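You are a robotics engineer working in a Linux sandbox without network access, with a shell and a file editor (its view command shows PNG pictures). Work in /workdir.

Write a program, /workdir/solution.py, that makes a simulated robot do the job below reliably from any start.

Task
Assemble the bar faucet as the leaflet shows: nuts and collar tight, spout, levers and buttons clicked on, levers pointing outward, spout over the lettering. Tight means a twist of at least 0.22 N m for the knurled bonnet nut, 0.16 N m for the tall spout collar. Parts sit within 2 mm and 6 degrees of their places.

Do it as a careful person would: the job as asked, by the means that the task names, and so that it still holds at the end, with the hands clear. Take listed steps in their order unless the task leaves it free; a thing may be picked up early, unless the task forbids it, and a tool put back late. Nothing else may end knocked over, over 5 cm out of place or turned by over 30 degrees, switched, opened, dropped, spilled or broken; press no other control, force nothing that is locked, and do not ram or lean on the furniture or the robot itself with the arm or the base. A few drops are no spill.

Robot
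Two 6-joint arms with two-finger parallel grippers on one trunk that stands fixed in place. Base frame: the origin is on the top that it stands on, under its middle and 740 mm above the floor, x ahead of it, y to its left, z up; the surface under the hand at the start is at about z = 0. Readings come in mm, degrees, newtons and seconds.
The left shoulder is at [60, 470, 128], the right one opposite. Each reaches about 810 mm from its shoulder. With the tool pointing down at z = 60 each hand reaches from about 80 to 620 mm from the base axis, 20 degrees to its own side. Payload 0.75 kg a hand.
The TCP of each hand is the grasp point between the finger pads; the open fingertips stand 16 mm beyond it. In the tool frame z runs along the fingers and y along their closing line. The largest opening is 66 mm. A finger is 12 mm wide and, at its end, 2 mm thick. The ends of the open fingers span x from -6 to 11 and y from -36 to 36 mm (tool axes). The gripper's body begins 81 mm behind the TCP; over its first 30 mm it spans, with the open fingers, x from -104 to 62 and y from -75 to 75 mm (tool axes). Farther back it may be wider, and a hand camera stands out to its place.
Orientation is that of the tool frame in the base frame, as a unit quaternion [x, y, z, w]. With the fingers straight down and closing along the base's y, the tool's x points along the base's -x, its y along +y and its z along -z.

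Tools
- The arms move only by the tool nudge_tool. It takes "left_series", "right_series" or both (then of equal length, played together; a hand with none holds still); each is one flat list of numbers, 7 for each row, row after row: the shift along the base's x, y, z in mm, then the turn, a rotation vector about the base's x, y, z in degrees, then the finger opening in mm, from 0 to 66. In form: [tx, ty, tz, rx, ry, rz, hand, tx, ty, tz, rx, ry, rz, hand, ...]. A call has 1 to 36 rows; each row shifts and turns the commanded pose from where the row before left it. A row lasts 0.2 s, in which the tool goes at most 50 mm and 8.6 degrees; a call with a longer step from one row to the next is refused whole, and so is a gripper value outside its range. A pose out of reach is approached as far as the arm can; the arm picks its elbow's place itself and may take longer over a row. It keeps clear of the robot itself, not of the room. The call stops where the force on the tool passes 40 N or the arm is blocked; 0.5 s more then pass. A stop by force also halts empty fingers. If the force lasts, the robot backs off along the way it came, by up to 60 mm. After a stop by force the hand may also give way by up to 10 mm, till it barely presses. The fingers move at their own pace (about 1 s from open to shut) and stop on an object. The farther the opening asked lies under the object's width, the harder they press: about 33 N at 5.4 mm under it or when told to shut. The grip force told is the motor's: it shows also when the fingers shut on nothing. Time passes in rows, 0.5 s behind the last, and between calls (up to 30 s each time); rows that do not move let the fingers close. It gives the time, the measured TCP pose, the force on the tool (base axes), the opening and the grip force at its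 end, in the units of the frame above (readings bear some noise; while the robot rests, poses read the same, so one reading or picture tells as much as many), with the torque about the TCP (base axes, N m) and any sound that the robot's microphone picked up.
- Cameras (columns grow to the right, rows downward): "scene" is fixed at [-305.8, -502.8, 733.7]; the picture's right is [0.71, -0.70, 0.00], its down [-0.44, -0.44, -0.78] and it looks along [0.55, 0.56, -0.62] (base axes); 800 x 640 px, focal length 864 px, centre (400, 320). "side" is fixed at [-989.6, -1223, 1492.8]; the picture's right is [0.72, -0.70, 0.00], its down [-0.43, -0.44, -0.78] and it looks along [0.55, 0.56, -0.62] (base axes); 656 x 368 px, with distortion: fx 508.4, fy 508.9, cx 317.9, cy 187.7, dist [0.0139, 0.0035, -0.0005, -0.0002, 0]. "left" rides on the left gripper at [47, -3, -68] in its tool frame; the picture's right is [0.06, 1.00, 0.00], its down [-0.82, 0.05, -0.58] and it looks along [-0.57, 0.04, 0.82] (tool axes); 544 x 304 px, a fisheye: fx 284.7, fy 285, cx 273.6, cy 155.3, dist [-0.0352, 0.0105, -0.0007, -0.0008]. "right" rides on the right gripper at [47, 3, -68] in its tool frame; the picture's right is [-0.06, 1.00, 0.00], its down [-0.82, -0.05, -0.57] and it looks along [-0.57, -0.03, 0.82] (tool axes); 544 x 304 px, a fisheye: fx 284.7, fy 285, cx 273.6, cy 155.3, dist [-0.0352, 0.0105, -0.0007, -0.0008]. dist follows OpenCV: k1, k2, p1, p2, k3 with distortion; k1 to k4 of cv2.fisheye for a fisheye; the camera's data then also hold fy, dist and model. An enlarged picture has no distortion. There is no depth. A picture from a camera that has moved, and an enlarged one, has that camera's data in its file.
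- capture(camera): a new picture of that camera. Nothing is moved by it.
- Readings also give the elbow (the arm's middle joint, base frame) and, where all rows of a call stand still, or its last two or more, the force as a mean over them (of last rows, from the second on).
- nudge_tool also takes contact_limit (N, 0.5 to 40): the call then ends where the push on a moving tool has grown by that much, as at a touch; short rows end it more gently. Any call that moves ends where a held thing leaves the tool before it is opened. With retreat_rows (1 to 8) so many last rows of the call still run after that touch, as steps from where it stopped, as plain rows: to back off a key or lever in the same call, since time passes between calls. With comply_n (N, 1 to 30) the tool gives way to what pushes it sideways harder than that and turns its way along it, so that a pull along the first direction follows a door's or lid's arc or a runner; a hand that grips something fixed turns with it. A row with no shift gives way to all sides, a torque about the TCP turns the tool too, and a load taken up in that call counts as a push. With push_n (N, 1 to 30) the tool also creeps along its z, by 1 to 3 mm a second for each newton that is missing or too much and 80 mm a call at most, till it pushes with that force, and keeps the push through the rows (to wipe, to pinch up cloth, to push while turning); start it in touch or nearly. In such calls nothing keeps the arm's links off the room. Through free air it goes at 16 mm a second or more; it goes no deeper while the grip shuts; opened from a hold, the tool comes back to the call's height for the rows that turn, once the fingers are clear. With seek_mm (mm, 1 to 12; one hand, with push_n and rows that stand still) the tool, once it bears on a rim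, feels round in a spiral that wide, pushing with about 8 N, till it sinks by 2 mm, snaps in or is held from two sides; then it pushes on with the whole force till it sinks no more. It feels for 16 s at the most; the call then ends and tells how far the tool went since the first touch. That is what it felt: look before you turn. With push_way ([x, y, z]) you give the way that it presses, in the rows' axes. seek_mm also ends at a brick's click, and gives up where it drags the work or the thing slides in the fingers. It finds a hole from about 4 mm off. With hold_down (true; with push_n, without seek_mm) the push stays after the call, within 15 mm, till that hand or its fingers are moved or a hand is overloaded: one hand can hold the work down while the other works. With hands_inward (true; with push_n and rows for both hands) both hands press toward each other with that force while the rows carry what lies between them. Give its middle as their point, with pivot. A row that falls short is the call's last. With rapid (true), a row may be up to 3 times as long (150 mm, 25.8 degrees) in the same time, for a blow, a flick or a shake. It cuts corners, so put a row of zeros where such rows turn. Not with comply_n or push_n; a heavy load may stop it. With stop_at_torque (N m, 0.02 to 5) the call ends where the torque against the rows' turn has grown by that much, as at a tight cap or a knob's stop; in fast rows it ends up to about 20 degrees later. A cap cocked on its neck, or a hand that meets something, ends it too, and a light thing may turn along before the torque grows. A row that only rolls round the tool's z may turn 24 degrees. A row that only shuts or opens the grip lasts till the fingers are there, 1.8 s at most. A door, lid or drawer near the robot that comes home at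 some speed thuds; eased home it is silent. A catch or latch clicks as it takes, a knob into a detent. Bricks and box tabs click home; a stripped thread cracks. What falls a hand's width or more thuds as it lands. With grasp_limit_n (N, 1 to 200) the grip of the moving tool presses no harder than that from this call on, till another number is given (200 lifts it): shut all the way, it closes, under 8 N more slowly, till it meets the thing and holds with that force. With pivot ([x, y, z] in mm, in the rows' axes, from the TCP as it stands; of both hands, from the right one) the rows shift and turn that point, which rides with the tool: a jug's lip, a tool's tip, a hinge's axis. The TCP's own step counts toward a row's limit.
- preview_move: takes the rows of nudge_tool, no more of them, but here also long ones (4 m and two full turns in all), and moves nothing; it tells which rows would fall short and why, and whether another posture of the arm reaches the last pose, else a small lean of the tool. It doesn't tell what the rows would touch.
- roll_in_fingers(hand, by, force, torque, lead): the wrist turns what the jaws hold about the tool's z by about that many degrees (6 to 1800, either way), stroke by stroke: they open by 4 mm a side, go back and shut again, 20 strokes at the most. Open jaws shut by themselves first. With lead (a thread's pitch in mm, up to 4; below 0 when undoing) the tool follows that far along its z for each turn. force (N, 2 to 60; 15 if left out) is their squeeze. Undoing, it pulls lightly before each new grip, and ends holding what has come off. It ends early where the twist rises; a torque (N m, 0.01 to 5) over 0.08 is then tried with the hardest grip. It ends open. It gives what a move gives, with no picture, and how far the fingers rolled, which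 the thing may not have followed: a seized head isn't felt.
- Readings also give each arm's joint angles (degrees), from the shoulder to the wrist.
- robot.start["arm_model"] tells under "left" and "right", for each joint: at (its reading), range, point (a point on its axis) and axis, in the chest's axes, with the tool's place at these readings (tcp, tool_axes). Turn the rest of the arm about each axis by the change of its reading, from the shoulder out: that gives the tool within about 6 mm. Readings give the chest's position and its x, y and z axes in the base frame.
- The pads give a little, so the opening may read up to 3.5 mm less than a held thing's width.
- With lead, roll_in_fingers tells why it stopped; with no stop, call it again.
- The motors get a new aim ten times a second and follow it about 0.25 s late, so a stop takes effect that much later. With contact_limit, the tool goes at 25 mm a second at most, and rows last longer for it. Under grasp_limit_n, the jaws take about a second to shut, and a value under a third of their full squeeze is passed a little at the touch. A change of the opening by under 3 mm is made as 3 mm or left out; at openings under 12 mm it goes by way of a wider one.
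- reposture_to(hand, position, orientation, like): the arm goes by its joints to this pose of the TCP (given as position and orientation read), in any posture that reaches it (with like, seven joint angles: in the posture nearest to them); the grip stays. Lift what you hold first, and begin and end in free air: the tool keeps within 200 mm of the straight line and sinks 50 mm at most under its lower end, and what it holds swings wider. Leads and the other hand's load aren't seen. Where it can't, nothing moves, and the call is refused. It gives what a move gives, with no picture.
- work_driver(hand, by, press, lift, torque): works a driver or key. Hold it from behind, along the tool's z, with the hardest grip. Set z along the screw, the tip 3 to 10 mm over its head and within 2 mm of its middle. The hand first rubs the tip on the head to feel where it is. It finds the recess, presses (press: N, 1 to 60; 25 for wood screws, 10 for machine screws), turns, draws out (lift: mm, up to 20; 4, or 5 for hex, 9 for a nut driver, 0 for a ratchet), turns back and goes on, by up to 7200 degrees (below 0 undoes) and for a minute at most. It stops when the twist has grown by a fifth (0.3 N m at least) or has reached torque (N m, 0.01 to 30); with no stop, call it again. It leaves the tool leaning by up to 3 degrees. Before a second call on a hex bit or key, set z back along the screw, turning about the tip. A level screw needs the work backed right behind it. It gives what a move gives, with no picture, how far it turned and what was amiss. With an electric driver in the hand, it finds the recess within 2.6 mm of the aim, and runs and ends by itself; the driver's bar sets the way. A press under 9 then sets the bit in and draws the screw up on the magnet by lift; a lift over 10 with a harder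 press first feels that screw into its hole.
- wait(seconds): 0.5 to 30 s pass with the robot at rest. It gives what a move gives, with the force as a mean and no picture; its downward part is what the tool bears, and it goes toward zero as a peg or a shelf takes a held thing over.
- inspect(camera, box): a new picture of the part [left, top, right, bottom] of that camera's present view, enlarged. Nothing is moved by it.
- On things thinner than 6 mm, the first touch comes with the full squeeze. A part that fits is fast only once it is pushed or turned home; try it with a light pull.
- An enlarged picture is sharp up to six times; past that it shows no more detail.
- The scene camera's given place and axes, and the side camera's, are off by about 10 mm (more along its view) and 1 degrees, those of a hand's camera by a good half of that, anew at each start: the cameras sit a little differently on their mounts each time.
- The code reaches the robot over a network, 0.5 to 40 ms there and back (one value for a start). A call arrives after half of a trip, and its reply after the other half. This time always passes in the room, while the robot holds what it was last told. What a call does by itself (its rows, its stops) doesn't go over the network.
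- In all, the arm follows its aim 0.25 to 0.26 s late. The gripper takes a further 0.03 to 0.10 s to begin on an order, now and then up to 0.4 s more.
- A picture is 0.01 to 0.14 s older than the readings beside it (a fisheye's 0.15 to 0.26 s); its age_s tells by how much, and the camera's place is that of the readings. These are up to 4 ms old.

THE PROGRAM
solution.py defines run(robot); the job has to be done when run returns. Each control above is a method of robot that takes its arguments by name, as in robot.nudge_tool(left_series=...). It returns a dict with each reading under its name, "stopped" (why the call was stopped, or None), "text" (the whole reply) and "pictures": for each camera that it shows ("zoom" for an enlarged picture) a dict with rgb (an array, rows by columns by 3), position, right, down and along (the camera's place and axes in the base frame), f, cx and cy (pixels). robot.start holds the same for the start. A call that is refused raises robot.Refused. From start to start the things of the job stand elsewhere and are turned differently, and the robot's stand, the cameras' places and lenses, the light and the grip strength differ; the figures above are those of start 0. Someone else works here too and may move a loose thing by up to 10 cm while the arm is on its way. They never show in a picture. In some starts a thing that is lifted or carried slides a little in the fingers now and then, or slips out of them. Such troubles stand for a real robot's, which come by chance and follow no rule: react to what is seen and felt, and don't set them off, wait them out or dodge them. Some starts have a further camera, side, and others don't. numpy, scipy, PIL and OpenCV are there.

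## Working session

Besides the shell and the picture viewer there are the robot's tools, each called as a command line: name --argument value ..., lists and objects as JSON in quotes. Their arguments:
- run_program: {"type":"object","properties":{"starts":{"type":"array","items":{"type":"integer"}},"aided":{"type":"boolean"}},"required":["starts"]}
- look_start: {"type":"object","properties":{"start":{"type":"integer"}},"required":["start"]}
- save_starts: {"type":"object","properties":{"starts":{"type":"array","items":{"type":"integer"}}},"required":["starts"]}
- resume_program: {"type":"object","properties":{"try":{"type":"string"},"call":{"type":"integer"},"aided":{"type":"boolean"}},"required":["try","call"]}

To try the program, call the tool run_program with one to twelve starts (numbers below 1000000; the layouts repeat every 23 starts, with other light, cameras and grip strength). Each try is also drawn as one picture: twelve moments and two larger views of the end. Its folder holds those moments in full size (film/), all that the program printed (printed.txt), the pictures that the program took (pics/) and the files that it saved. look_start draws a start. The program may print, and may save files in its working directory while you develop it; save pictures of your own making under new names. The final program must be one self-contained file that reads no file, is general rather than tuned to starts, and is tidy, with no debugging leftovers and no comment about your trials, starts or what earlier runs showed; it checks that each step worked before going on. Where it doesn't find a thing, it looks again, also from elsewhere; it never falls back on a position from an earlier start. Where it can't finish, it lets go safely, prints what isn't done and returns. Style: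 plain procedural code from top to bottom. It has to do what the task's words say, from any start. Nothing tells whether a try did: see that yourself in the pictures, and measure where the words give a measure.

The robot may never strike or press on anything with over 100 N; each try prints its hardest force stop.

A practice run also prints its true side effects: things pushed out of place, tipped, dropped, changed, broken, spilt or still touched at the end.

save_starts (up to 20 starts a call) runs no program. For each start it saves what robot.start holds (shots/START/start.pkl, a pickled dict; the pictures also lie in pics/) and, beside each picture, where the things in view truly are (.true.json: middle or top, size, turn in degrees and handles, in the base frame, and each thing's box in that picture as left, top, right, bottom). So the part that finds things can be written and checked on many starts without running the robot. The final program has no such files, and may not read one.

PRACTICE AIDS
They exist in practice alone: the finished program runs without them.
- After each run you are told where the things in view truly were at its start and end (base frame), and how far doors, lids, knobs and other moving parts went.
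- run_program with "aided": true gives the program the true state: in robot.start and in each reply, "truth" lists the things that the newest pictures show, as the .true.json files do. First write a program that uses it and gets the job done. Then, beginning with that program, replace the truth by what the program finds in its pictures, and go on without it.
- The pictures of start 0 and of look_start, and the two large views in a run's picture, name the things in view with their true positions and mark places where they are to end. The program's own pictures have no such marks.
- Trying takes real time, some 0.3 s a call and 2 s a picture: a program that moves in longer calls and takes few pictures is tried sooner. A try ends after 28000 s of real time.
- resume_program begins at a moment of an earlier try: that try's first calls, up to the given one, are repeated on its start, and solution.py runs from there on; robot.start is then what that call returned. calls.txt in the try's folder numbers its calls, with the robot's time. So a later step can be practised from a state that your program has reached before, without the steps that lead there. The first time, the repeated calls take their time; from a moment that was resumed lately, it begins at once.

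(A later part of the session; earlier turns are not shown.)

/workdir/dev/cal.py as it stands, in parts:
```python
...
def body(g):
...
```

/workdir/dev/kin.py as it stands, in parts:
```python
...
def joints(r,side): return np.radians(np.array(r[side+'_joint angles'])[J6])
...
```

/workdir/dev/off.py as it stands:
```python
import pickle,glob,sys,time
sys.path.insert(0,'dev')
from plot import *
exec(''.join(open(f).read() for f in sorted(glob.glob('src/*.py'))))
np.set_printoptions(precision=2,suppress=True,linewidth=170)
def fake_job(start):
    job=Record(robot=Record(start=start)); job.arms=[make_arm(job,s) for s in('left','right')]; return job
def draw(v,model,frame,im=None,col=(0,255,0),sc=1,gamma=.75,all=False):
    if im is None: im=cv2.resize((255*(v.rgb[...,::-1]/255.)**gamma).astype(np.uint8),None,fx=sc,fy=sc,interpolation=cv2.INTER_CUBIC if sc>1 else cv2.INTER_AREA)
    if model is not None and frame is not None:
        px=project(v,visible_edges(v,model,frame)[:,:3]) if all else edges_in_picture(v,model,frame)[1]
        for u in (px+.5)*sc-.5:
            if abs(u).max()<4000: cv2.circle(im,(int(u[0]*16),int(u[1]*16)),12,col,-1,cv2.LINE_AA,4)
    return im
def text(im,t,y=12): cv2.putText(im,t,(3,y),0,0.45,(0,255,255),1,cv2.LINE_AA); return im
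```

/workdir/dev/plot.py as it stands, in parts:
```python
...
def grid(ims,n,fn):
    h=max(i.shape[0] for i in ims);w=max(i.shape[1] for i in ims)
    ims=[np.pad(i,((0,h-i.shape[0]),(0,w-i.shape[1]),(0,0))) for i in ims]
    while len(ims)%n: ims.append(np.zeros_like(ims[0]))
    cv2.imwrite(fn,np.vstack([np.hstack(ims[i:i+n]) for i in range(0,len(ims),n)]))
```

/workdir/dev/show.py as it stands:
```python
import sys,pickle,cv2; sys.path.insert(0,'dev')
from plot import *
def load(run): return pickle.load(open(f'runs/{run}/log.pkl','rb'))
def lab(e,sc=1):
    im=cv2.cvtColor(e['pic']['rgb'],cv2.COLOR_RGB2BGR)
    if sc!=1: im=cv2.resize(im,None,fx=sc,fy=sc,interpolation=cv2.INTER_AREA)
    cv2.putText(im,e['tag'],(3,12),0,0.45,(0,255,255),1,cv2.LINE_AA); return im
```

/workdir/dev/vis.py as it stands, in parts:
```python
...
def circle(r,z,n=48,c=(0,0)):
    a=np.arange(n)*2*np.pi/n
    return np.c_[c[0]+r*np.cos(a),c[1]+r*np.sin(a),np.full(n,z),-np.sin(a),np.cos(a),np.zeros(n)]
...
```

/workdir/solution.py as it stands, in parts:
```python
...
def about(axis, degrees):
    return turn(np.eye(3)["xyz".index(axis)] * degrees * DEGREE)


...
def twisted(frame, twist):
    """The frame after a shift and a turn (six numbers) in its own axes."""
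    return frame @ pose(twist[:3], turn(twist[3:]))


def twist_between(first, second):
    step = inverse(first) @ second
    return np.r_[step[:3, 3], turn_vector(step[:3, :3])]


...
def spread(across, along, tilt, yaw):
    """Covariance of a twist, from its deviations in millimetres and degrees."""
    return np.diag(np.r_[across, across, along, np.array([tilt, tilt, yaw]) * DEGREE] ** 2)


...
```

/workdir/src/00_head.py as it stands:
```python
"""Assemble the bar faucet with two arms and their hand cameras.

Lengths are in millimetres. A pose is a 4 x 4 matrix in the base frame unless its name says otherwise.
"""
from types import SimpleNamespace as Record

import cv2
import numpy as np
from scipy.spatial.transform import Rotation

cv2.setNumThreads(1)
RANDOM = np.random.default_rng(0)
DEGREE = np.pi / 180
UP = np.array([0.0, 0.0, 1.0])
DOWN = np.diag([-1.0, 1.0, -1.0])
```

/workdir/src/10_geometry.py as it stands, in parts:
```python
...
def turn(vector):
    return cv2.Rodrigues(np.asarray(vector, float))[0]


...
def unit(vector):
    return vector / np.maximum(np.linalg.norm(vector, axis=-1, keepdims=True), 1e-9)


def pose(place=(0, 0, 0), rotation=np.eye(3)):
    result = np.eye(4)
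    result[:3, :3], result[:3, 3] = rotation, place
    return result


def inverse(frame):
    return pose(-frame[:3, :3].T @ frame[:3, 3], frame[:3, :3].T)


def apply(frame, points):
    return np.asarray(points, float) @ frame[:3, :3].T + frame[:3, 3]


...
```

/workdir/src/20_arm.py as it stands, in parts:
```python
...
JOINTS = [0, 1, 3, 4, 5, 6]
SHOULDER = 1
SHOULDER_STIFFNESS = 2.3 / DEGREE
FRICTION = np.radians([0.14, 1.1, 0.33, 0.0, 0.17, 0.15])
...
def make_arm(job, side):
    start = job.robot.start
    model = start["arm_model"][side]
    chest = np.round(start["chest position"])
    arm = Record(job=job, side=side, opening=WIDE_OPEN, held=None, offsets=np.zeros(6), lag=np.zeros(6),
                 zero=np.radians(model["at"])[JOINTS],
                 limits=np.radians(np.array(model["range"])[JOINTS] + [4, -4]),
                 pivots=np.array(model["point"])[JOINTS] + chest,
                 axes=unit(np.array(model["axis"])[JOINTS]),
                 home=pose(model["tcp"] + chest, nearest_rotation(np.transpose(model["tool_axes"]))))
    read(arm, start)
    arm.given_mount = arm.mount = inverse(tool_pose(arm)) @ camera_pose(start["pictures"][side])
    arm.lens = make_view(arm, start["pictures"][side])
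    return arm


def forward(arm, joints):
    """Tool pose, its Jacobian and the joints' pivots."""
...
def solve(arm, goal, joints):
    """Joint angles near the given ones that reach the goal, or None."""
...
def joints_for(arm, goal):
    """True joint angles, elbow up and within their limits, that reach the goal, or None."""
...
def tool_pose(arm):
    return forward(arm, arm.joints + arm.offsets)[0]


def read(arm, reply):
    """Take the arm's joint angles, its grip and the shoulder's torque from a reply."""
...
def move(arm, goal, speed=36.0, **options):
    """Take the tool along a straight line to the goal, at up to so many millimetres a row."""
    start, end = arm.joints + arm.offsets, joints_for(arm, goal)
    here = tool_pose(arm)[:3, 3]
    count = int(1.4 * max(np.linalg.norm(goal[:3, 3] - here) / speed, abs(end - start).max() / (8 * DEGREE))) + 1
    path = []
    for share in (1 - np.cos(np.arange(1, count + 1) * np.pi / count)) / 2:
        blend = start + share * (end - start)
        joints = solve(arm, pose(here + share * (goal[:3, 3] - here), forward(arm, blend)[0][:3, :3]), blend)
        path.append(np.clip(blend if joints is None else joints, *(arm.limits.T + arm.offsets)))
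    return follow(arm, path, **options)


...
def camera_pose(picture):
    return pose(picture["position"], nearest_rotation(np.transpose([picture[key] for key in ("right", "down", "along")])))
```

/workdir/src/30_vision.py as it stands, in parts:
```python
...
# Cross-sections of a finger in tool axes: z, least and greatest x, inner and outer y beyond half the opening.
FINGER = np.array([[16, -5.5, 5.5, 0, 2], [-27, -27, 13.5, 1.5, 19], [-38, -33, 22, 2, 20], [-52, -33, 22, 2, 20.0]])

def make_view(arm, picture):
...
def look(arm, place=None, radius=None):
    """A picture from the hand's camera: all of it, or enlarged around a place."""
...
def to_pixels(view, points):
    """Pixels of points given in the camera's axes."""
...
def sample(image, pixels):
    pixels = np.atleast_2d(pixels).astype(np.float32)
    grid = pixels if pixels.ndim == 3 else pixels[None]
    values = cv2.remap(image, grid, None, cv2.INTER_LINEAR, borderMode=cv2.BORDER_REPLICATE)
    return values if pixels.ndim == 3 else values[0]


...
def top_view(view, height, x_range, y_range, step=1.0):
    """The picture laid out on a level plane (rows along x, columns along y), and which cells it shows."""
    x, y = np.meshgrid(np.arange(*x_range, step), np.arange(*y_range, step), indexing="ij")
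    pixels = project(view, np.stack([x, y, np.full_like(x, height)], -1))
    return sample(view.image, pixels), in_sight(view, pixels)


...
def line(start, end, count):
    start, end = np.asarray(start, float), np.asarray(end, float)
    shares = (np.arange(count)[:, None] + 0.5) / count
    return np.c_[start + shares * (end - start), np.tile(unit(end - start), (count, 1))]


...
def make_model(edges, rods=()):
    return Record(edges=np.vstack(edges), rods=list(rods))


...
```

View /workdir/m0.png

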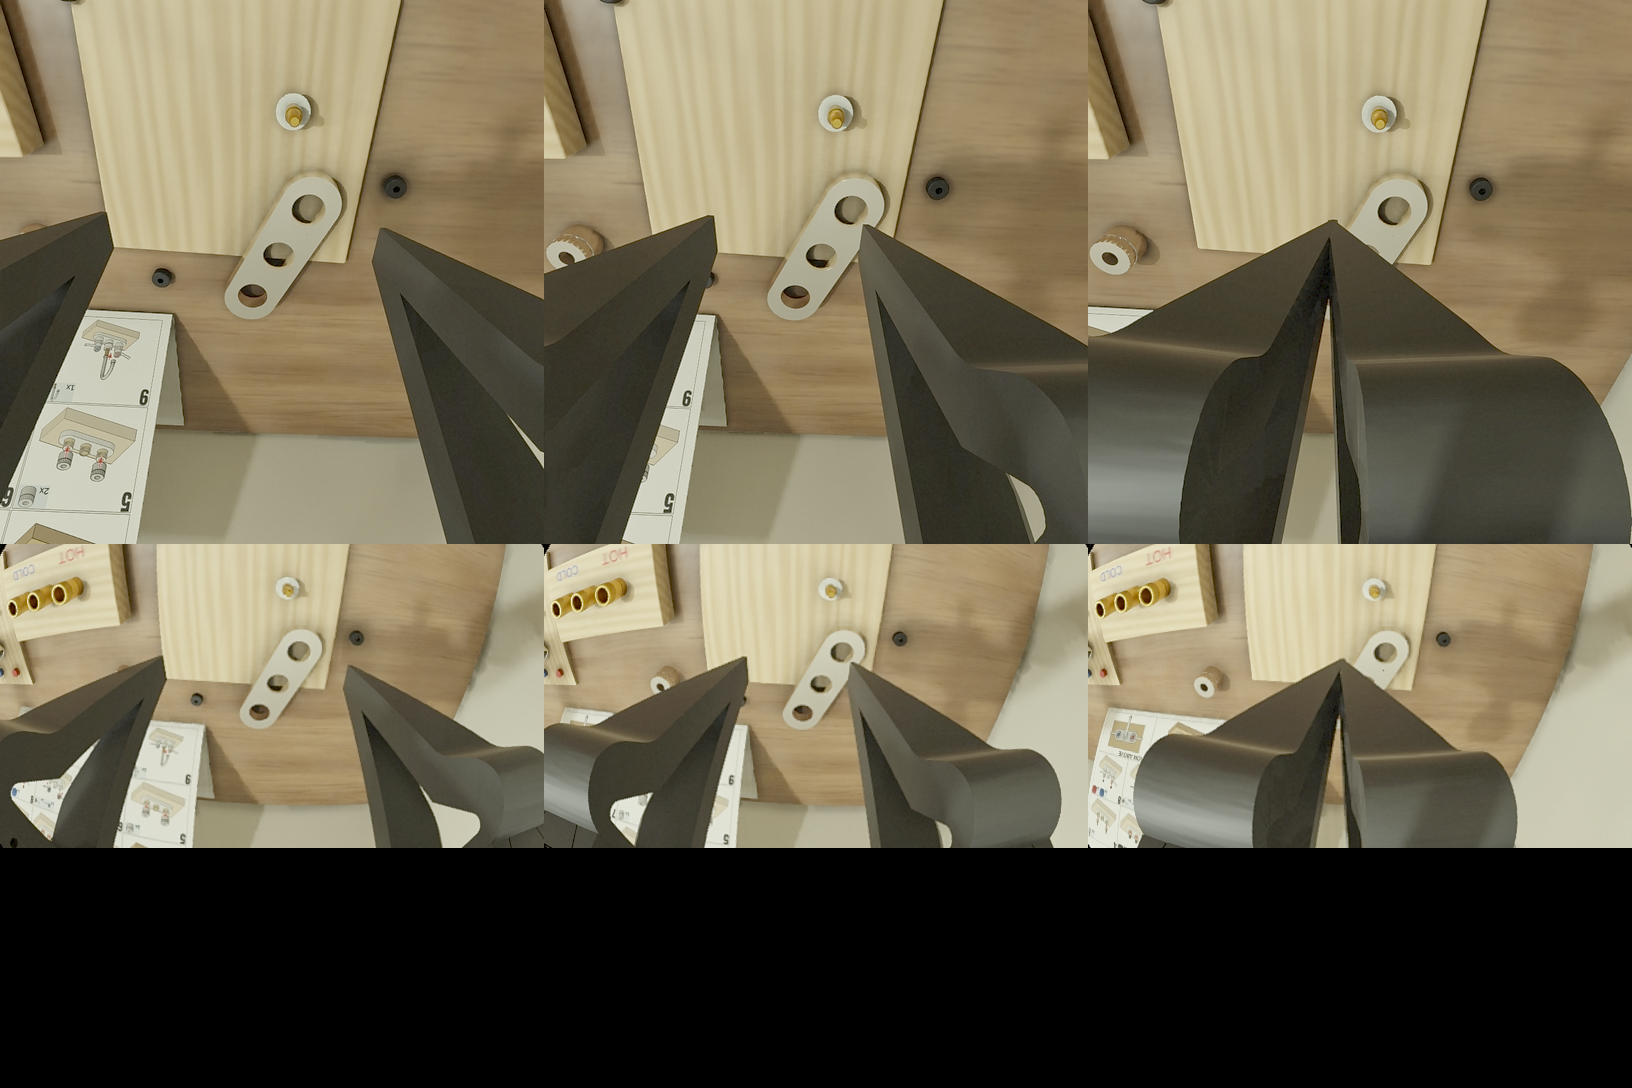

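```bash
cd /workdir; cat > dev/c2.py <<'E'
exec(open('dev/off.py').read())
import cal as C
from scipy.optimize import least_squares
old=pickle.load(open('dev/oldcal.pkl','rb'))
s,L=C.load('005_start0'); job=fake_job(s); a=job.arms[0]; a.offsets,a.mount=old['005_start0','left']
E=[e for e in L if e['side']=='left' and e['tag'].startswith('fingz')][:6]
V=[]
for e in E:
    read(a,e['r']); v=make_view(a,e['pic']); v.mask[:]=0; v.w=a.width; V.append(v)
print([v.w for v in V], V[0].focal)
# lines: ridge (z=16..-20), tip (x=5..-5), inner (z=16..-20)
p0=np.array([5.5,2,12,16.5, 0,16,0,16, -5.5,0,-24,2.5, 0,0,0.])
def lines(p): return [((p[0],p[1],16),(p[2],p[3],-20)),((5,p[4],p[5]),(-5,p[6],p[7])),((p[8],p[9],16),(p[10],p[11],-20))]
def pts(p,v,N=(14,6,14)):
    out=[]
    cam=inverse(pose((0,p[12],0),turn([p[13]*DEGREE,0,p[14]*DEGREE]))@a.mount)
    for sd in(-1,1):
        for (A,B),n in zip(lines(p),N):
            A=np.array(A,float);B=np.array(B,float); e=line(A+(B-A)*.05,B+(A-B)*.05,n); e[:,1]+=v.w/2; e[:,[1,4]]*=sd
            u=to_pixels(v,apply(cam,e[:,:3])); d=unit(to_pixels(v,apply(cam,e[:,:3]+.1*e[:,3:]))-u); out.append(np.c_[u,d[:,::-1]*[1,-1]])
    return np.vstack(out)
p=p0.copy()
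for reach in(16,10,5,3,3):
    obs=[]
    for v in V:
        q=pts(p,v); steps=np.arange(-reach-3,reach+4); tr=q[:,None,:2]+steps[:,None]*q[:,None,2:]
        g=sample(cv2.GaussianBlur(v.rgb.astype(np.float32),(0,0),.8),tr).sum(2); sl=abs(g[:,2:]-g[:,:-2]); sl=sl*(np.minimum(g[:,2:],g[:,:-2])<190)
        k=sl[:,1:-1].argmax(1)+1; i=np.arange(len(k)); sl=abs(g[:,2:]-g[:,:-2]); l,m,r=sl[i,k-1],sl[i,k],sl[i,k+1]; off=steps[1:-1][k]+np.clip(.5*(l-r)/np.minimum(l-2*m+r,-1e-6),-1,1)
        ok=(m>25)&(q[:,:2]>5).all(1)&(q[:,:2]<538).all(1); obs.append((q[:,:2]+off[:,None]*q[:,2:],ok))
    def res(p):
        R=[]
        for v,(t,ok) in zip(V,obs): q=pts(p,v); R.append((((q[:,:2]-t)*q[:,2:]).sum(1))[ok])
        return np.r_[np.concatenate(R),(p-p0)*.05]
    r=least_squares(res,p,loss='soft_l1',f_scale=.5); p=r.x; print(np.median(abs(r.fun)).round(2),p)
ims=[]
for v in V[::2]:
    im=draw(v,None,None,gamma=.5)
    for u in pts(p,v): cv2.circle(im,(int(u[0]*16),int(u[1]*16)),20,(0,0,255),-1,cv2.LINE_AA,4)
    ims.append(im[150:])
grid(ims,3,'m0.png')
E
python dev/c2.py
```

```text
[66.0, 50.0, 36.0, 26.0, 18.0, 10.0] [399.7 399.7]
0.18 [  8.61   0.41  15.63  16.78  -0.01  15.11  -0.71  11.49  -0.23  -0.47 -14.79   3.69  -0.07  -0.04  -0.07]
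0.15 [  8.6    0.43  15.63  16.8   -0.28  16.1    0.19  10.26  -0.46  -0.41 -14.44   3.62  -0.07  -0.01  -0.08]
0.13 [  8.61   0.42  15.61  16.85  -0.29  16.02   0.3   10.29  -0.51  -0.38 -14.32   3.57  -0.07   0.02  -0.06]
0.12 [  8.63   0.4   15.58  16.91  -0.3   15.98   0.31  10.29  -0.62  -0.34 -14.15   3.51  -0.07   0.04  -0.04]
0.12 [  8.62   0.41  15.58  16.9   -0.3   16.     0.31  10.25  -0.66  -0.32 -14.11   3.49  -0.07   0.04  -0.04]
```

View /workdir/m0.png

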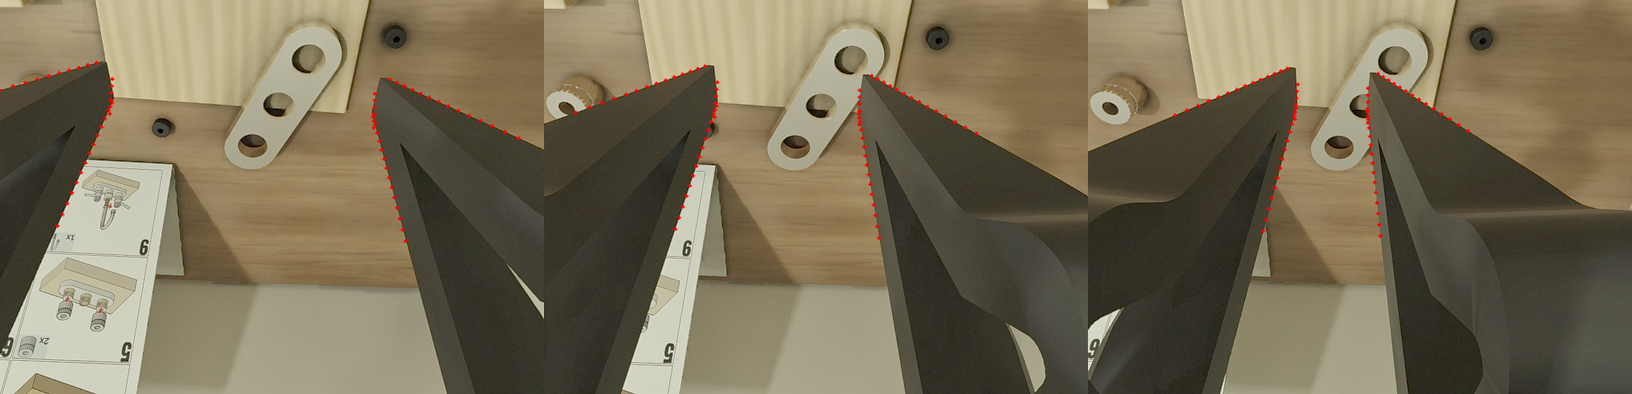

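```bash
cd /workdir; sed -i 's/((5,p\[4\],p\[5\]),(-5,p\[6\],p\[7\]))/((7.5,p[4],p[5]),(0.5,p[6],p[7]))/; s/p0=np.array(.*/p0=np.array([8.6,.4,15.6,16.9, 0,16,0,16, -.7,-.3,-14.1,3.5, 0,0,0.])/; s/for reach in(16,10,5,3,3)/for reach in(4,3,3)/; s/ims.append(im\[150:\])/ims.append(cv2.resize(im[195:295,80:440],None,fx=3,fy=3,interpolation=cv2.INTER_CUBIC))/; s/grid(ims,3/grid(ims,1/' dev/c2.py; python dev/c2.py
```

```text
[66.0, 50.0, 36.0, 26.0, 18.0, 10.0] [399.7 399.7]
0.11 [  8.63   0.37  15.58  16.91  -0.09  14.48  -0.11  14.56  -0.69  -0.31 -14.09   3.48  -0.05   0.01  -0.03]
0.1 [  8.63   0.39  15.58  16.9   -0.1   14.45  -0.12  14.55  -0.72  -0.3  -14.08   3.48  -0.05   0.01  -0.03]
0.1 [  8.63   0.39  15.58  16.91  -0.1   14.45  -0.12  14.54  -0.72  -0.3  -14.09   3.48  -0.05   0.01  -0.03]
```

View /workdir/m0.png

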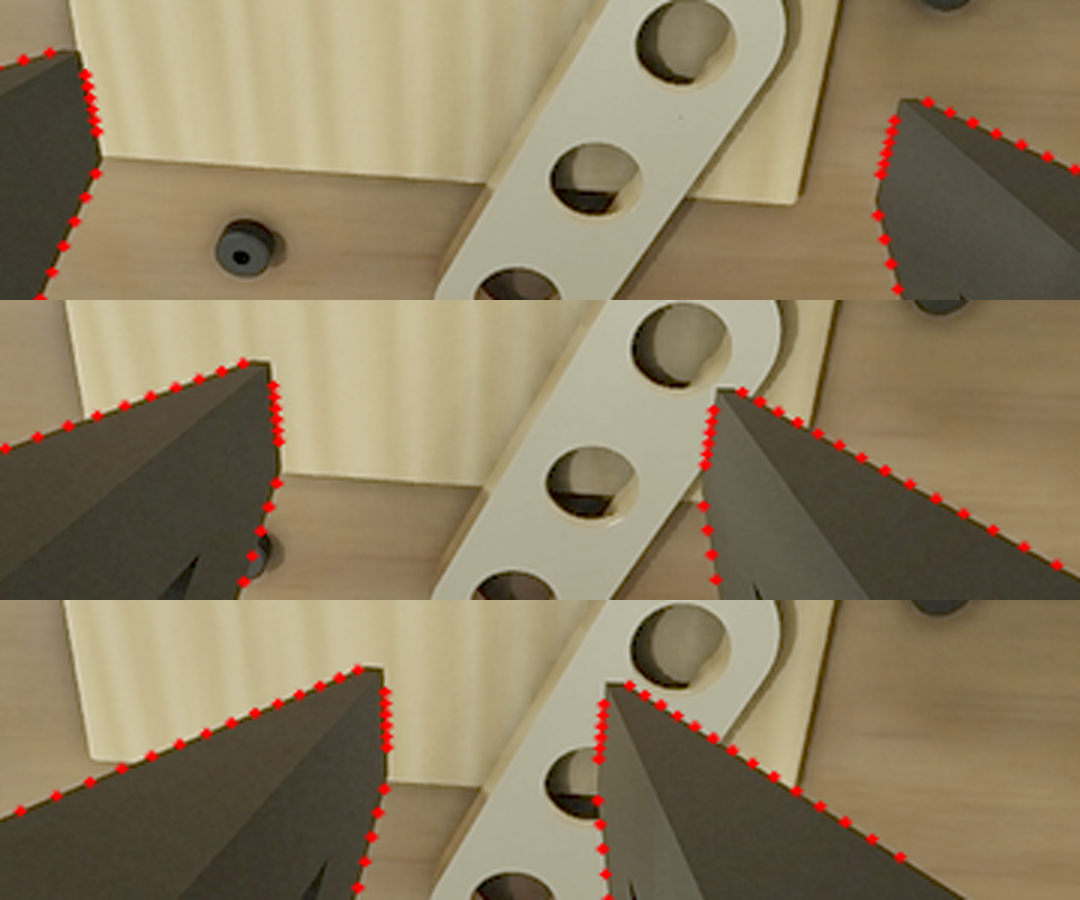

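```bash
cd /workdir; df -h . | tail -1; python - <<'E'
exec(open('dev/off.py').read())
s=pickle.load(open('shots/0/start.pkl','rb'))
job=fake_job(s); a=job.arms[0]
print(np.degrees(a.limits).T); print(a.pivots); print(a.axes); print(a.home)
for r in (500,540,560,580,590,600,610):
  for z in (40,90,130,170,240):
    j=joints_for(a,pose((60+r*.6,470-r*.8,z),DOWN)); print(r,z,None if j is None else np.degrees(j).round(0)[1:5],end=' | ')
  print()
print(s.keys())
E
cat runs/015_start1/calls.txt | head -5; ls runs/015_start1 runs/005_start0/pics | head -20
```

```text
/dev/vda        252G  2.1G   80G   3% /
[[-171. -100.    6. -171. -101. -171.]
 [ 171.   66.  174.  171.  122.  171.]]
[[ 60.  470.   80. ]
 [ 60.  470.  128. ]
 [135.  377.6 409.8]
 [260.8 222.6 421. ]
 [323.8 145.1 426.6]
 [323.  146.1 321.9]]
[[ 0.    0.   -1.  ]
 [ 0.78  0.63  0.  ]
 [ 0.78  0.63  0.  ]
 [-0.63  0.78 -0.06]
 [ 0.78  0.63  0.  ]
 [ 0.01 -0.01  1.  ]]
[[ -1.     0.    -0.01 322.4 ]
 [  0.     1.     0.01 147.  ]
 [  0.01   0.01  -1.   226.9 ]
 [  0.     0.     0.     1.  ]]
500 40 [34. 76.  0. 70.] | 500 90 [31. 71.  0. 78.] | 500 130 [30. 65.  0. 85.] | 500 170 [30. 58.  0. 92.] | 500 240 [ 34.  38.   0. 108.] | 
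540 40 [43. 60.  0. 77.] | 540 90 [41. 54.  0. 85.] | 540 130 [41. 47.  0. 92.] | 540 170 [ 42.  36.   0. 102.] | 540 240 None | 
560 40 [48. 50.  0. 82.] | 560 90 [47. 43.  0. 90.] | 560 130 [48. 33.  0. 99.] | 560 170 None | 560 240 None | 
580 40 [55. 37.  0. 88.] | 580 90 [57. 24.  0. 99.] | 580 130 None | 580 170 None | 580 240 None | 
590 40 [61. 26.  0. 93.] | 590 90 None | 590 130 None | 590 170 None | 590 240 None | 
600 40 None | 600 90 None | 600 130 None | 600 170 None | 600 240 None | 
610 40 None | 610 90 None | 610 130 None | 610 170 None | 610 240 None | 
dict_keys(['stopped', 'text', 'time_s', 'left_position', 'left_orientation', 'left_ft_force', 'left_wrist_torque', 'left_width', 'left_grasp_force', 'left_joint angles', 'left_elbow', 'right_position', 'right_orientation', 'right_ft_force', 'right_wrist_torque', 'right_width', 'right_grasp_force', 'right_joint angles', 'right_elbow', 'chest position', 'chest axes', 'pictures', 'arm_model'])
1 1.8 s nudge_tool
2 3.9 s nudge_tool
3 5.0 s nudge_tool
4 6.6 s nudge_tool
5 7.7 s nudge_tool
runs/005_start0/pics:
000_left.json
000_left.png
000_right.json
000_right.png
000_scene.json
000_scene.png
000_side.json
000_side.png
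003_zoom.json
003_zoom.png
004_zoom.json
004_zoom.png
005_zoom.json
005_zoom.png
006_zoom.json
006_zoom.png
007_zoom.json
007_zoom.png
008_zoom.json
```

```bash
cd /workdir; python - <<'E'
import re
p='src/30_vision.py'; s=open(p).read()
s=s.replace("FINGER = np.array([[16, -5.5, 5.5, 0, 2], [-27, -27, 13.5, 1.5, 19], [-38, -33, 22, 2, 20], [-52, -33, 22, 2, 20.0]])",
"FINGER = np.array([[16, -1.3, 8.9, -0.1, 1.2], [-24, -16.2, 16.7, 4, 19.5], [-36, -21, 25, 5, 21], [-62, -33, 25, 5, 21]])")
open(p,'w').write(s)
p='src/20_arm.py'; s=open(p).read()
s=s.replace('''    read(arm, start)
    arm.given_mount''','''    arm.limits[ELBOW, 0] = LEAST_BEND
    read(arm, start)
    arm.given_mount''')
s=s.replace("SHOULDER = 1\n","SHOULDER, ELBOW = 1, 2\nLEAST_BEND = 26 * DEGREE\n")
s=s.replace('''    start, end = arm.joints + arm.offsets, joints_for(arm, goal)
''','''    start, end = arm.joints + arm.offsets, joints_for(arm, goal)
    need(end is not None, f"the {arm.side} arm cannot reach there")
''')
open(p,'w').write(s)
p='src/00_head.py'; s=open(p).read()
s=s.rstrip('\n')+'''


def need(condition, complaint):
    """Give up the step in hand unless the condition holds."""
    if not condition:
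        raise RuntimeError(complaint)

'''
open(p,'w').write(s)
E
cat > src/50_calibrate.py <<'E'

# ---------------------------------------------------------------- calibrating each arm on its fingers and on the tap body

SIGHT = np.array([-0.33, 0.0, 0.94])
# Six joint offsets, the twist of the camera's mount, and the body's x, y and yaw.
CALIBRATION_DOUBT = np.r_[np.radians([0.6, 0.8, 0.8, 2.5, 2.5, 2.5]), 6, 6, 6, np.radians([0.7] * 3), 40, 40, 0.3]
# Yaw, lean and distance of the pictures taken for it.
CALIBRATION_VIEWS = [(0, 0, 250), (40, 0, 180), (85, 0, 200), (20, 25, 180), (-30, 10, 240), (-80, 0, 190), (-20, 0, 150)]


def tool_rotation(arm, place, yaw, lean=0.0):
    """Fingers down, turned by the yaw and pointing away from the arm's base by the lean."""
    outward = unit((place - arm.pivots[0]) * [1, 1, 0])
    return turn(np.cross(outward, UP) * lean * DEGREE) @ about("z", yaw) @ DOWN


def vantage(arm, place, distance, yaw, lean=0.0):
    """A tool pose from which the camera sees the place clear of the fingers, or None."""
    for more in range(0, 50, 5):
        rotation = tool_rotation(arm, place, yaw, lean + more)
        goal = pose(place - rotation @ (arm.mount[:3, 3] + distance * SIGHT), rotation)
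        if joints_for(arm, goal) is not None:
            return goal
    return None


def body_at(x, y, yaw):
    return pose((x, y, PORT_TOP), turn(UP * yaw))


def finger_model(width):
    edges = []
    for side in (-1, 1):
        corners = np.array([[15.6, 16.9, -18.5], [8.9, 1.1, 16], [8.9, -0.1, 16], [-1.3, -0.1, 16], [-14.1, 3.5, -18.5]])
        corners = (corners + [0, width / 2, 0]) * [1, side, 1]
        edges += [line(corners[0], corners[1], 16), line(corners[2], corners[3], 10), line(corners[3], corners[4], 16)]
    return make_model(edges)


def calibration_gap(arm, state, sighting):
    """The twist from where a picture shows the fingers or the body to where the calibration has them."""
    tool = forward(arm, sighting.joints + state[:6])[0]
    seen = tool @ twisted(arm.given_mount, state[6:12]) @ sighting.relative
    return twist_between(seen, tool if sighting.fingers else body_at(*state[12:]))


def calibration_slopes(arm, state, sighting):
    gap = calibration_gap(arm, state, sighting)
    steps = CALIBRATION_DOUBT * 1e-3
    return gap, np.transpose([calibration_gap(arm, state + step, sighting) - gap for step in np.diag(steps)]) / steps


def adjust(arm, calibration):
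    """Fit the arm's offsets, the camera's mount and the body's place to all sightings so far."""
    state = calibration.state
    for _ in range(3):
        information = np.diag(CALIBRATION_DOUBT ** -2.0)
        pull = -information @ np.r_[state[:12], np.zeros(3)]
        for sighting in calibration.sightings:
            gap, slopes = calibration_slopes(arm, state, sighting)
            sighting.misfit = gap @ sighting.weight @ gap
            weight = sighting.weight / (1 + sighting.misfit / 20 * (sighting.passes > 1))
            information += slopes.T @ weight @ slopes
            pull -= slopes.T @ weight @ gap
            sighting.passes += 1
        state = state + np.linalg.solve(information, pull)
    calibration.state, calibration.doubt = state, np.linalg.inv(information)
    arm.offsets, arm.mount, arm.body = state[:6], twisted(arm.given_mount, state[6:12]), body_at(*state[12:])


def add_sighting(arm, calibration, view, model, guess, fingers=False):
    """Fit a model where the calibration expects it and, if it is there, learn from it."""
    sighting = Record(joints=view.joints, relative=inverse(view.pose) @ guess, fingers=fingers, passes=0)
    slopes = calibration_slopes(arm, calibration.state, sighting)[1]
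    floor = spread(0.25, 0.25, 0.08, 0.08)
    found = fit([view], model, guess, 1.5 * slopes @ calibration.doubt @ slopes.T + 9 * floor)
    if found is None or found.score < 0.4 or found.count < 60:
        return False
    sighting.relative = inverse(view.pose) @ found.pose
    sighting.weight = np.linalg.inv(np.linalg.inv(found.information + 1e-6 * np.eye(6)) + floor)
    calibration.sightings.append(sighting)
    adjust(arm, calibration)
    return True


def sight_fingers(arm, calibration):
    view = look(arm, tool_pose(arm)[:3, 3], 60)
    view.mask[:] = 0
    return add_sighting(arm, calibration, view, finger_model(arm.width), view.tool, fingers=True)


def spot_body(view):
    """The x, y and yaw at which a picture shows a row of three brass ports with red lettering beside it."""
    x_range, y_range = (100, 480), (-250, 250)
    image, seen = top_view(view, PORT_TOP - 12, x_range, y_range, 2.0)
    warmth = (image[..., 0] + image[..., 1]) / 2 - image[..., 2]
    warmth = np.clip(warmth - np.median(warmth[seen]), 0, 0.7) * seen
    x, y = np.mgrid[-40:41, -40:41] * 2.0
    best = (0, None)
    for yaw in np.radians(np.arange(-45, 46, 3)):
        across, along = abs(x * np.cos(yaw) + y * np.sin(yaw)), abs(y * np.cos(yaw) - x * np.sin(yaw))
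        bar, around = (across < 14) & (along < 64), (across < 28) & (along < 78)
        response = cv2.filter2D(np.float32(warmth), -1, np.float32(bar / bar.sum() - around / around.sum()))
        row, column = np.unravel_index(response.argmax(), response.shape)
        best = max(best, (response.max(), (x_range[0] + 2 * row, y_range[0] + 2 * column, yaw)))
    return best[1]


def calibrate(arm, outward):
    """Find the arm's joint offsets and its camera's mount from pictures of the fingers and the tap body."""
    for first_yaw in (0, 30, -30, 60):
        arm.offsets, arm.mount = np.zeros(6), arm.given_mount
        calibration = Record(state=np.zeros(15), doubt=np.diag(CALIBRATION_DOUBT ** 2), sightings=[])
        move(arm, vantage(arm, np.array([290.0, 0, 50]), 290, -outward * first_yaw))
        spot = sight_fingers(arm, calibration) and spot_body(look(arm))
        if not spot:
            continue
        calibration.state[12:] = spot
        calibration.doubt[12:, 12:] = np.diag([5, 5, 3 * DEGREE]) ** 2
        arm.body = body_at(*spot)
        if not add_sighting(arm, calibration, look(arm, apply(arm.body, (0, 0, -20)), 140), BARE_BODY, arm.body):
            continue
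        for index, (yaw, lean, distance) in enumerate(CALIBRATION_VIEWS):
            move(arm, vantage(arm, apply(arm.body, (-15, 25 * outward, -20)), distance, -outward * yaw, lean))
            add_sighting(arm, calibration, look(arm, apply(arm.body, (-10, 0, -20)), 110), BARE_BODY, arm.body)
            if index % 3 == 0:
                sight_fingers(arm, calibration)
        good = [sighting.fingers for sighting in calibration.sightings if sighting.misfit < 25]
        if good.count(True) >= 2 and good.count(False) >= 6:
            return calibration
    need(False, "the tap body was not found")
E
cat > dev/harness.py <<'E'

# ======== dev harness
import pickle, time as _time, os, traceback
LOG=Record(calls=0,views=[],tag='',t0=_time.time(),fits=[],reply=None,verbose=False)
np.set_printoptions(precision=2,suppress=True,linewidth=170)
_plain=('left_','right_','time_s','chest','left joints','right joints','stops so')
def _spy(robot):
    def wrap(name):
        f=getattr(robot,name)
        def g(**k):
            r=f(**k); LOG.calls+=1
            if 'time_s' in r and 'left_position' in r: LOG.reply=r
            if name not in('capture','inspect','preview_move'):
                odd=[l for l in r['text'].split('\n') if l and not l.startswith(_plain)]
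                if odd: print('   #%d'%LOG.calls,LOG.tag,' | '.join(odd)[:420])
            return r
        return g
    return Record(start=robot.start,Refused=robot.Refused,**{n:wrap(n) for n in('nudge_tool','capture','inspect','preview_move','roll_in_fingers','wait','reposture_to')})
_make_view=make_view
def make_view(arm,picture):
    v=_make_view(arm,picture); v.index=len(LOG.views)
    LOG.views.append(dict(tag=LOG.tag,call=LOG.calls,side=arm.side,width=arm.width,joints=arm.joints.copy(),offsets=arm.offsets.copy(),mount=arm.mount.copy(),png=cv2.imencode('.png',picture['rgb'],[cv2.IMWRITE_PNG_COMPRESSION,1])[1],pic={k:x for k,x in picture.items() if k!='rgb'}))
    return v
_fit=fit
def fit(views,model,guess,cov,*a,**k):
    t=_time.process_time(); f=_fit(views,model,guess,cov,*a,**k)
    LOG.fits.append(dict(tag=LOG.tag,views=[v.index for v in views],model=model,guess=guess,cov=cov,found=f,cpu=_time.process_time()-t)); return f
def scene(job,name,box=None):
    p=job.robot.inspect(camera='scene',box=box)['pictures']['zoom'] if box else job.robot.capture(camera='scene')['pictures']['scene']
    cv2.imwrite('s_%03d_%s.png'%(LOG.calls,name),p['rgb'][...,::-1])
def scene_at(job,name,place,radius=90):
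    p=job.start['pictures']['scene']; q=apply(inverse(camera_pose(p)),place); u=q[:2]/q[2]*p['f']+[p['cx'],p['cy']]; h=radius*p['f']/q[2]
    u=np.clip(u,[h*1.25,h],[800-h*1.25,640-h]); scene(job,name,[int(x) for x in(u[0]-h*1.25,u[1]-h,u[0]+h*1.25,u[1]+h)])
def save_state(job,name):
    robot=job.robot; job.robot=None; pickle.dump((job,LOG.calls),open('state_%s.pkl'%name,'wb')); job.robot=robot; print('STATE',name,'call',LOG.calls)
def load_state(robot,path):
    job,LOG.calls=pickle.load(open('/workdir/runs/'+path,'rb')); job.robot=robot
    if 'left_position' not in robot.start: robot.start=robot.wait(seconds=.5)
    for a in job.arms: read(a,robot.start)
    return job
_run=globals().get('run')
def run(robot):
    try: (globals().get('experiment') or _run)(_spy(robot))
    except Exception: print(traceback.format_exc())
    finally:
        print('calls',LOG.calls,'real %.0f'%(_time.time()-LOG.t0),'cpu %.0f'%_time.process_time())
        pickle.dump(dict(start=robot.start,views=LOG.views,fits=LOG.fits,extra=getattr(LOG,'extra',None)),open('log.pkl','wb'))
E
cat > mk <<'E'
#!/bin/bash
# ./mk [experiment file]: build solution.py with the dev harness
cd /workdir; cat src/*.py dev/harness.py $1 > solution.py; python -c "import ast;ast.parse(open('solution.py').read())"
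E
chmod +x mk
cat >> dev/off.py <<'E'
def open_run(run):
    D=pickle.load(open(glob.glob('runs/%s/log.pkl'%run)[0],'rb')); D['job']=fake_job(D['start']) if 'arm_model' in D['start'] else fake_job(pickle.load(open('shots/%d/start.pkl'%(int(run.split('start')[1])%23),'rb'))); return D
def get_view(D,i,cal=None):
    e=D['views'][i]; a=D['job'].arms[e['side']=='right']; a.joints=e['joints']; a.width=e['width']; a.offsets,a.mount=cal or (e['offsets'],e['mount'])
    v=make_view(a,{**e['pic'],'rgb':cv2.imdecode(e['png'],1)}); v.arm=a; v.tag=e['tag']; v.index=i; return v
def show_fit(D,f,sc=1,k=-1):
    v=get_view(D,f['views'][k]); 
    if 'fing' in f['tag'] or len(f['model'].edges)==84: v.mask[:]=0
    im=draw(v,f['model'],f['found'] and f['found'].pose,sc=sc)
    return text(im,'%d %s %s'%(v.index,f['tag'],f['found'] and '%.2f n%d'%(f['found'].score,f['found'].count)))
E
cat > dev/x1.py <<'E'
def park(a): move(a,pose((260,260*a.outward,260),DOWN))
def experiment(robot):
    job=Record(robot=robot,start=robot.start); job.arms=[make_arm(job,s) for s in('left','right')]; L,R=job.arms; L.outward=1; R.outward=-1
    park(R); LOG.extra={}
    for a in job.arms:
        LOG.tag='cal'; c=calibrate(a,a.outward); LOG.extra[a.side]=c
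        print(a.side,np.degrees(c.state[:6]),c.state[6:9],np.degrees(c.state[9:12]),c.state[12:14],np.degrees(c.state[14]).round(1),[int(s.misfit) for s in c.sightings])
        park(a)
    save_state(job,'cal')
E
./mk dev/x1.py
```

```text
(no output)
```

run_program --starts '[0,1,2,3]'

```text
start 0: the program ran to its end; ended at 57 s after 45 calls; force stops 0; side effects: none; picture: runs/016_start0/film.png
truly, at the start (base frame, mm): brass tap body middle [248.0, 7.0, 36.0], turned -88.0 degrees; chrome deck cover middle [385.0, 316.0, 18.0], turned 154.0 degrees; seat seal middle [196.0, 168.0, 15.0], turned 162.0 degrees; seat seal middle [324.0, 412.0, 5.0], turned 70.0 degrees; seat seal middle [429.0, 202.0, 5.0], turned 35.0 degrees; valve cartridge middle [263.0, 320.0, 33.0], turned -92.0 degrees; valve cartridge middle [151.0, -26.0, 23.0], turned 173.0 degrees; knurled bonnet nut middle [394.0, 91.0, 16.0], turned -113.0 degrees; knurled bonnet nut middle [290.0, -369.0, 21.0], turned 11.0 degrees; tall spout collar middle [325.0, -207.0, 28.0], turned 54.0 degrees; red banded lever middle [260.0, -202.0, 24.0], turned -90.0 degrees; blue banded lever middle [193.0, -230.0, 24.0], turned -5.0 degrees; index button middle [380.0, -165.0, 16.0], turned -90.0 degrees; index button middle [380.0, -225.0, 16.0], turned -90.0 degrees; gooseneck spout middle [325.0, -310.0, 100.0], turned -90.0 degrees; spout parts board middle [285.0, -240.0, 27.0], turned -90.0 degrees
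truly, at the end (base frame, mm): brass tap body middle [248.0, 7.0, 36.0], turned -88.0 degrees; chrome deck cover middle [385.0, 316.0, 18.0], turned 154.0 degrees; seat seal middle [196.0, 168.0, 15.0], turned 162.0 degrees; seat seal middle [324.0, 412.0, 5.0], turned 70.0 degrees; seat seal middle [429.0, 202.0, 5.0], turned 35.0 degrees; valve cartridge middle [263.0, 320.0, 33.0], turned -92.0 degrees; valve cartridge middle [151.0, -26.0, 23.0], turned 173.0 degrees; knurled bonnet nut middle [394.0, 91.0, 16.0], turned -113.0 degrees; knurled bonnet nut middle [290.0, -369.0, 21.0], turned 11.0 degrees; tall spout collar middle [325.0, -207.0, 28.0], turned 54.0 degrees; red banded lever middle [260.0, -202.0, 24.0], turned -90.0 degrees; blue banded lever middle [193.0, -230.0, 24.0], turned -5.0 degrees; index button middle [380.0, -165.0, 16.0], turned -90.0 degrees; index button middle [380.0, -225.0, 16.0], turned -90.0 degrees; gooseneck spout middle [325.0, -310.0, 100.0], turned -90.0 degrees; spout parts board middle [285.0, -240.0, 27.0], turned -90.0 degrees
left [ 0.   -0.29  0.23  1.08  0.8  -1.23] [ 5.98  7.27 -2.45] [ 0.19 -0.05  0.04] [242.58   5.91] 1.8 [2, 1, 2, 2, 37, 2, 9, 1, 0, 3, 4, 1]
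right [ 0.01 -0.46 -0.24  4.62 -2.51  0.62] [-0.79 -2.54 -6.7 ] [0.11 0.1  0.84] [246.1   16.77] 3.8 [0, 10, 15, 0, 1, 2, 8, 0, 2, 7, 6, 0]
STATE cal call 45
calls 45 real 58 cpu 4

start 1: the program ran to its end; ended at 56 s after 45 calls; force stops 0; side effects: none; picture: runs/016_start1/film.png
truly, at the start (base frame, mm): brass tap body middle [330.0, -1.0, 36.0], turned -88.0 degrees; chrome deck cover middle [370.0, 246.0, 18.0], turned 180.0 degrees; seat seal middle [206.0, 30.0, 5.0], turned 147.0 degrees; seat seal middle [163.0, 113.0, 5.0], turned -106.0 degrees; seat seal middle [219.0, 141.0, 10.0], turned 35.0 degrees; valve cartridge middle [320.0, 307.0, 33.0], turned -88.0 degrees; valve cartridge middle [197.0, 231.0, 23.0], turned 9.0 degrees; knurled bonnet nut middle [172.0, -284.0, 16.0], turned 8.0 degrees; knurled bonnet nut middle [479.0, -336.0, 16.0], turned 156.0 degrees; tall spout collar middle [211.0, -47.0, 18.0], turned 13.0 degrees; red banded lever middle [310.0, -202.0, 24.0], turned -90.0 degrees; blue banded lever middle [163.0, -136.0, 14.0], turned -160.0 degrees; index button middle [430.0, -165.0, 16.0], turned -90.0 degrees; index button middle [430.0, -225.0, 16.0], turned -90.0 degrees; gooseneck spout middle [375.0, -310.0, 100.0], turned -90.0 degrees; valve parts board middle [332.0, 263.0, 5.0], turned -88.0 degrees
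truly, at the end (base frame, mm): brass tap body middle [330.0, -1.0, 36.0], turned -88.0 degrees; chrome deck cover middle [370.0, 246.0, 18.0], turned 180.0 degrees; seat seal middle [206.0, 30.0, 5.0], turned 147.0 degrees; seat seal middle [163.0, 113.0, 5.0], turned -106.0 degrees; seat seal middle [219.0, 141.0, 10.0], turned 35.0 degrees; valve cartridge middle [320.0, 307.0, 33.0], turned -88.0 degrees; valve cartridge middle [197.0, 231.0, 23.0], turned 9.0 degrees; knurled bonnet nut middle [172.0, -284.0, 16.0], turned 8.0 degrees; knurled bonnet nut middle [479.0, -336.0, 16.0], turned 156.0 degrees; tall spout collar middle [211.0, -47.0, 18.0], turned 13.0 degrees; red banded lever middle [310.0, -202.0, 24.0], turned -90.0 degrees; blue banded lever middle [163.0, -136.0, 14.0], turned -160.0 degrees; index button middle [430.0, -165.0, 16.0], turned -90.0 degrees; index button middle [430.0, -225.0, 16.0], turned -90.0 degrees; gooseneck spout middle [375.0, -310.0, 100.0], turned -90.0 degrees; spout parts board middle [335.0, -240.0, 27.0], turned -90.0 degrees
left [-0.   -0.16  0.11 -0.25 -1.83  0.06] [  8.6   -6.5  -12.37] [ 0.28  0.06 -0.63] [337.37   0.1 ] 1.8 [1, 2, 2, 0, 1, 1, 1, 0, 0, 0, 4, 0]
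right [ 0.   -0.49  0.49  2.14  0.42 -1.62] [ 4.42 -3.52 -5.72] [ 0.25  0.32 -0.38] [321.77   3.32] 2.9 [0, 1, 5, 0, 2, 1, 5, 0, 3, 2, 2, 0]
STATE cal call 45
calls 45 real 58 cpu 4

start 2: the program ran to its end; ended at 54 s after 45 calls; force stops 0; side effects: none; picture: runs/016_start2/film.png
truly, at the start (base frame, mm): brass tap body middle [275.0, -40.0, 36.0], turned -90.0 degrees; chrome deck cover middle [112.0, 312.0, 8.0], turned -114.0 degrees; seat seal middle [173.0, 56.0, 5.0], turned -58.0 degrees; seat seal middle [366.0, 9.0, 5.0], turned -154.0 degrees; seat seal middle [205.0, 381.0, 5.0], turned -103.0 degrees; valve cartridge middle [275.0, 255.0, 33.0], turned -90.0 degrees; valve cartridge middle [365.0, 79.0, 23.0], turned 113.0 degrees; knurled bonnet nut middle [409.0, -87.0, 16.0], turned -84.0 degrees; knurled bonnet nut middle [230.0, -431.0, 16.0], turned -109.0 degrees; tall spout collar middle [66.0, -298.0, 18.0], turned -33.0 degrees; red banded lever middle [260.0, -252.0, 24.0], turned -90.0 degrees; blue banded lever middle [97.0, -197.0, 14.0], turned -142.0 degrees; index button middle [380.0, -215.0, 16.0], turned -90.0 degrees; index button middle [380.0, -275.0, 16.0], turned -90.0 degrees; gooseneck spout middle [325.0, -360.0, 100.0], turned -90.0 degrees; spout parts board middle [285.0, -290.0, 27.0], turned -90.0 degrees
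truly, at the end (base frame, mm): brass tap body middle [275.0, -40.0, 36.0], turned -90.0 degrees; chrome deck cover middle [112.0, 312.0, 8.0], turned -114.0 degrees; seat seal middle [173.0, 56.0, 5.0], turned -58.0 degrees; seat seal middle [366.0, 9.0, 5.0], turned -154.0 degrees; seat seal middle [205.0, 381.0, 5.0], turned -103.0 degrees; valve cartridge middle [275.0, 255.0, 33.0], turned -90.0 degrees; valve cartridge middle [365.0, 79.0, 23.0], turned 113.0 degrees; knurled bonnet nut middle [409.0, -87.0, 16.0], turned -84.0 degrees; knurled bonnet nut middle [230.0, -431.0, 16.0], turned -109.0 degrees; tall spout collar middle [66.0, -298.0, 18.0], turned -33.0 degrees; red banded lever middle [260.0, -252.0, 24.0], turned -90.0 degrees; blue banded lever middle [97.0, -197.0, 14.0], turned -142.0 degrees; index button middle [380.0, -215.0, 16.0], turned -90.0 degrees; index button middle [380.0, -275.0, 16.0], turned -90.0 degrees; gooseneck spout middle [325.0, -360.0, 100.0], turned -90.0 degrees; spout parts board middle [285.0, -290.0, 27.0], turned -90.0 degrees
left [-0.   -0.21  0.16  1.34 -0.54 -3.57] [-8.56 -1.3   7.01] [ 0.21 -0.74  0.06] [273.6  -42.07] -0.1 [0, 0, 4, 0, 0, 5, 1, 0, 1, 3, 3, 0]
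right [ 0.   -0.11 -0.14 -0.05 -0.42 -1.61] [ -3.27 -13.5   -0.08] [-0.9  -0.03  0.19] [277.02 -39.73] 0.3 [2, 1, 2, 1, 2, 1, 10, 0, 1, 14, 7, 0]
STATE cal call 45
calls 45 real 56 cpu 4

start 3: the program ran to its end; ended at 55 s after 45 calls; force stops 0; side effects: none; picture: runs/016_start3/film.png
truly, at the start (base frame, mm): brass tap body middle [307.0, 2.0, 36.0], turned -90.0 degrees; chrome deck cover middle [476.0, 299.0, 17.0], turned -165.0 degrees; seat seal middle [319.0, 453.0, 5.0], turned -105.0 degrees; seat seal middle [336.0, 125.0, 5.0], turned -64.0 degrees; seat seal middle [174.0, 137.0, 5.0], turned -140.0 degrees; valve cartridge middle [335.0, 301.0, 33.0], turned -88.0 degrees; valve cartridge middle [189.0, 183.0, 23.0], turned 129.0 degrees; knurled bonnet nut middle [253.0, -408.0, 16.0], turned 57.0 degrees; knurled bonnet nut middle [517.0, -249.0, 16.0], turned 47.0 degrees; tall spout collar middle [172.0, -251.0, 18.0], turned -53.0 degrees; red banded lever middle [310.0, -202.0, 24.0], turned -90.0 degrees; blue banded lever middle [166.0, -366.0, 14.0], turned -148.0 degrees; index button middle [430.0, -165.0, 16.0], turned -90.0 degrees; index button middle [430.0, -225.0, 16.0], turned -90.0 degrees; gooseneck spout middle [375.0, -310.0, 100.0], turned -90.0 degrees; spout parts board middle [335.0, -240.0, 27.0], turned -90.0 degrees
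truly, at the end (base frame, mm): brass tap body middle [307.0, 2.0, 36.0], turned -90.0 degrees; chrome deck cover middle [476.0, 299.0, 17.0], turned -165.0 degrees; seat seal middle [319.0, 453.0, 5.0], turned -105.0 degrees; seat seal middle [336.0, 125.0, 5.0], turned -64.0 degrees; seat seal middle [174.0, 137.0, 5.0], turned -140.0 degrees; valve cartridge middle [335.0, 301.0, 33.0], turned -88.0 degrees; valve cartridge middle [189.0, 183.0, 23.0], turned 129.0 degrees; knurled bonnet nut middle [253.0, -408.0, 16.0], turned 57.0 degrees; knurled bonnet nut middle [517.0, -249.0, 16.0], turned 47.0 degrees; tall spout collar middle [172.0, -251.0, 18.0], turned -53.0 degrees; red banded lever middle [310.0, -202.0, 24.0], turned -90.0 degrees; blue banded lever middle [166.0, -366.0, 14.0], turned -148.0 degrees; index button middle [430.0, -165.0, 16.0], turned -90.0 degrees; index button middle [430.0, -225.0, 16.0], turned -90.0 degrees; gooseneck spout middle [375.0, -310.0, 100.0], turned -90.0 degrees; spout parts board middle [335.0, -240.0, 27.0], turned -90.0 degrees
left [-0.01  0.02  0.05  0.36 -1.12  0.25] [-1.58 -0.    4.97] [ 0.11 -0.03 -0.32] [309.45   1.45] -0.0 [1, 4, 22, 1, 2, 6, 3, 1, 6, 2, 2, 1]
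right [-0.    0.03  0.01 -0.78 -2.13 -3.38] [-0.99  8.48  5.65] [-0.27  0.64  0.08] [316.37  -0.25] 0.4 [2, 2, 6, 1, 3, 4, 3, 1, 0, 4, 3, 1]
STATE cal call 45
calls 45 real 54 cpu 4
```

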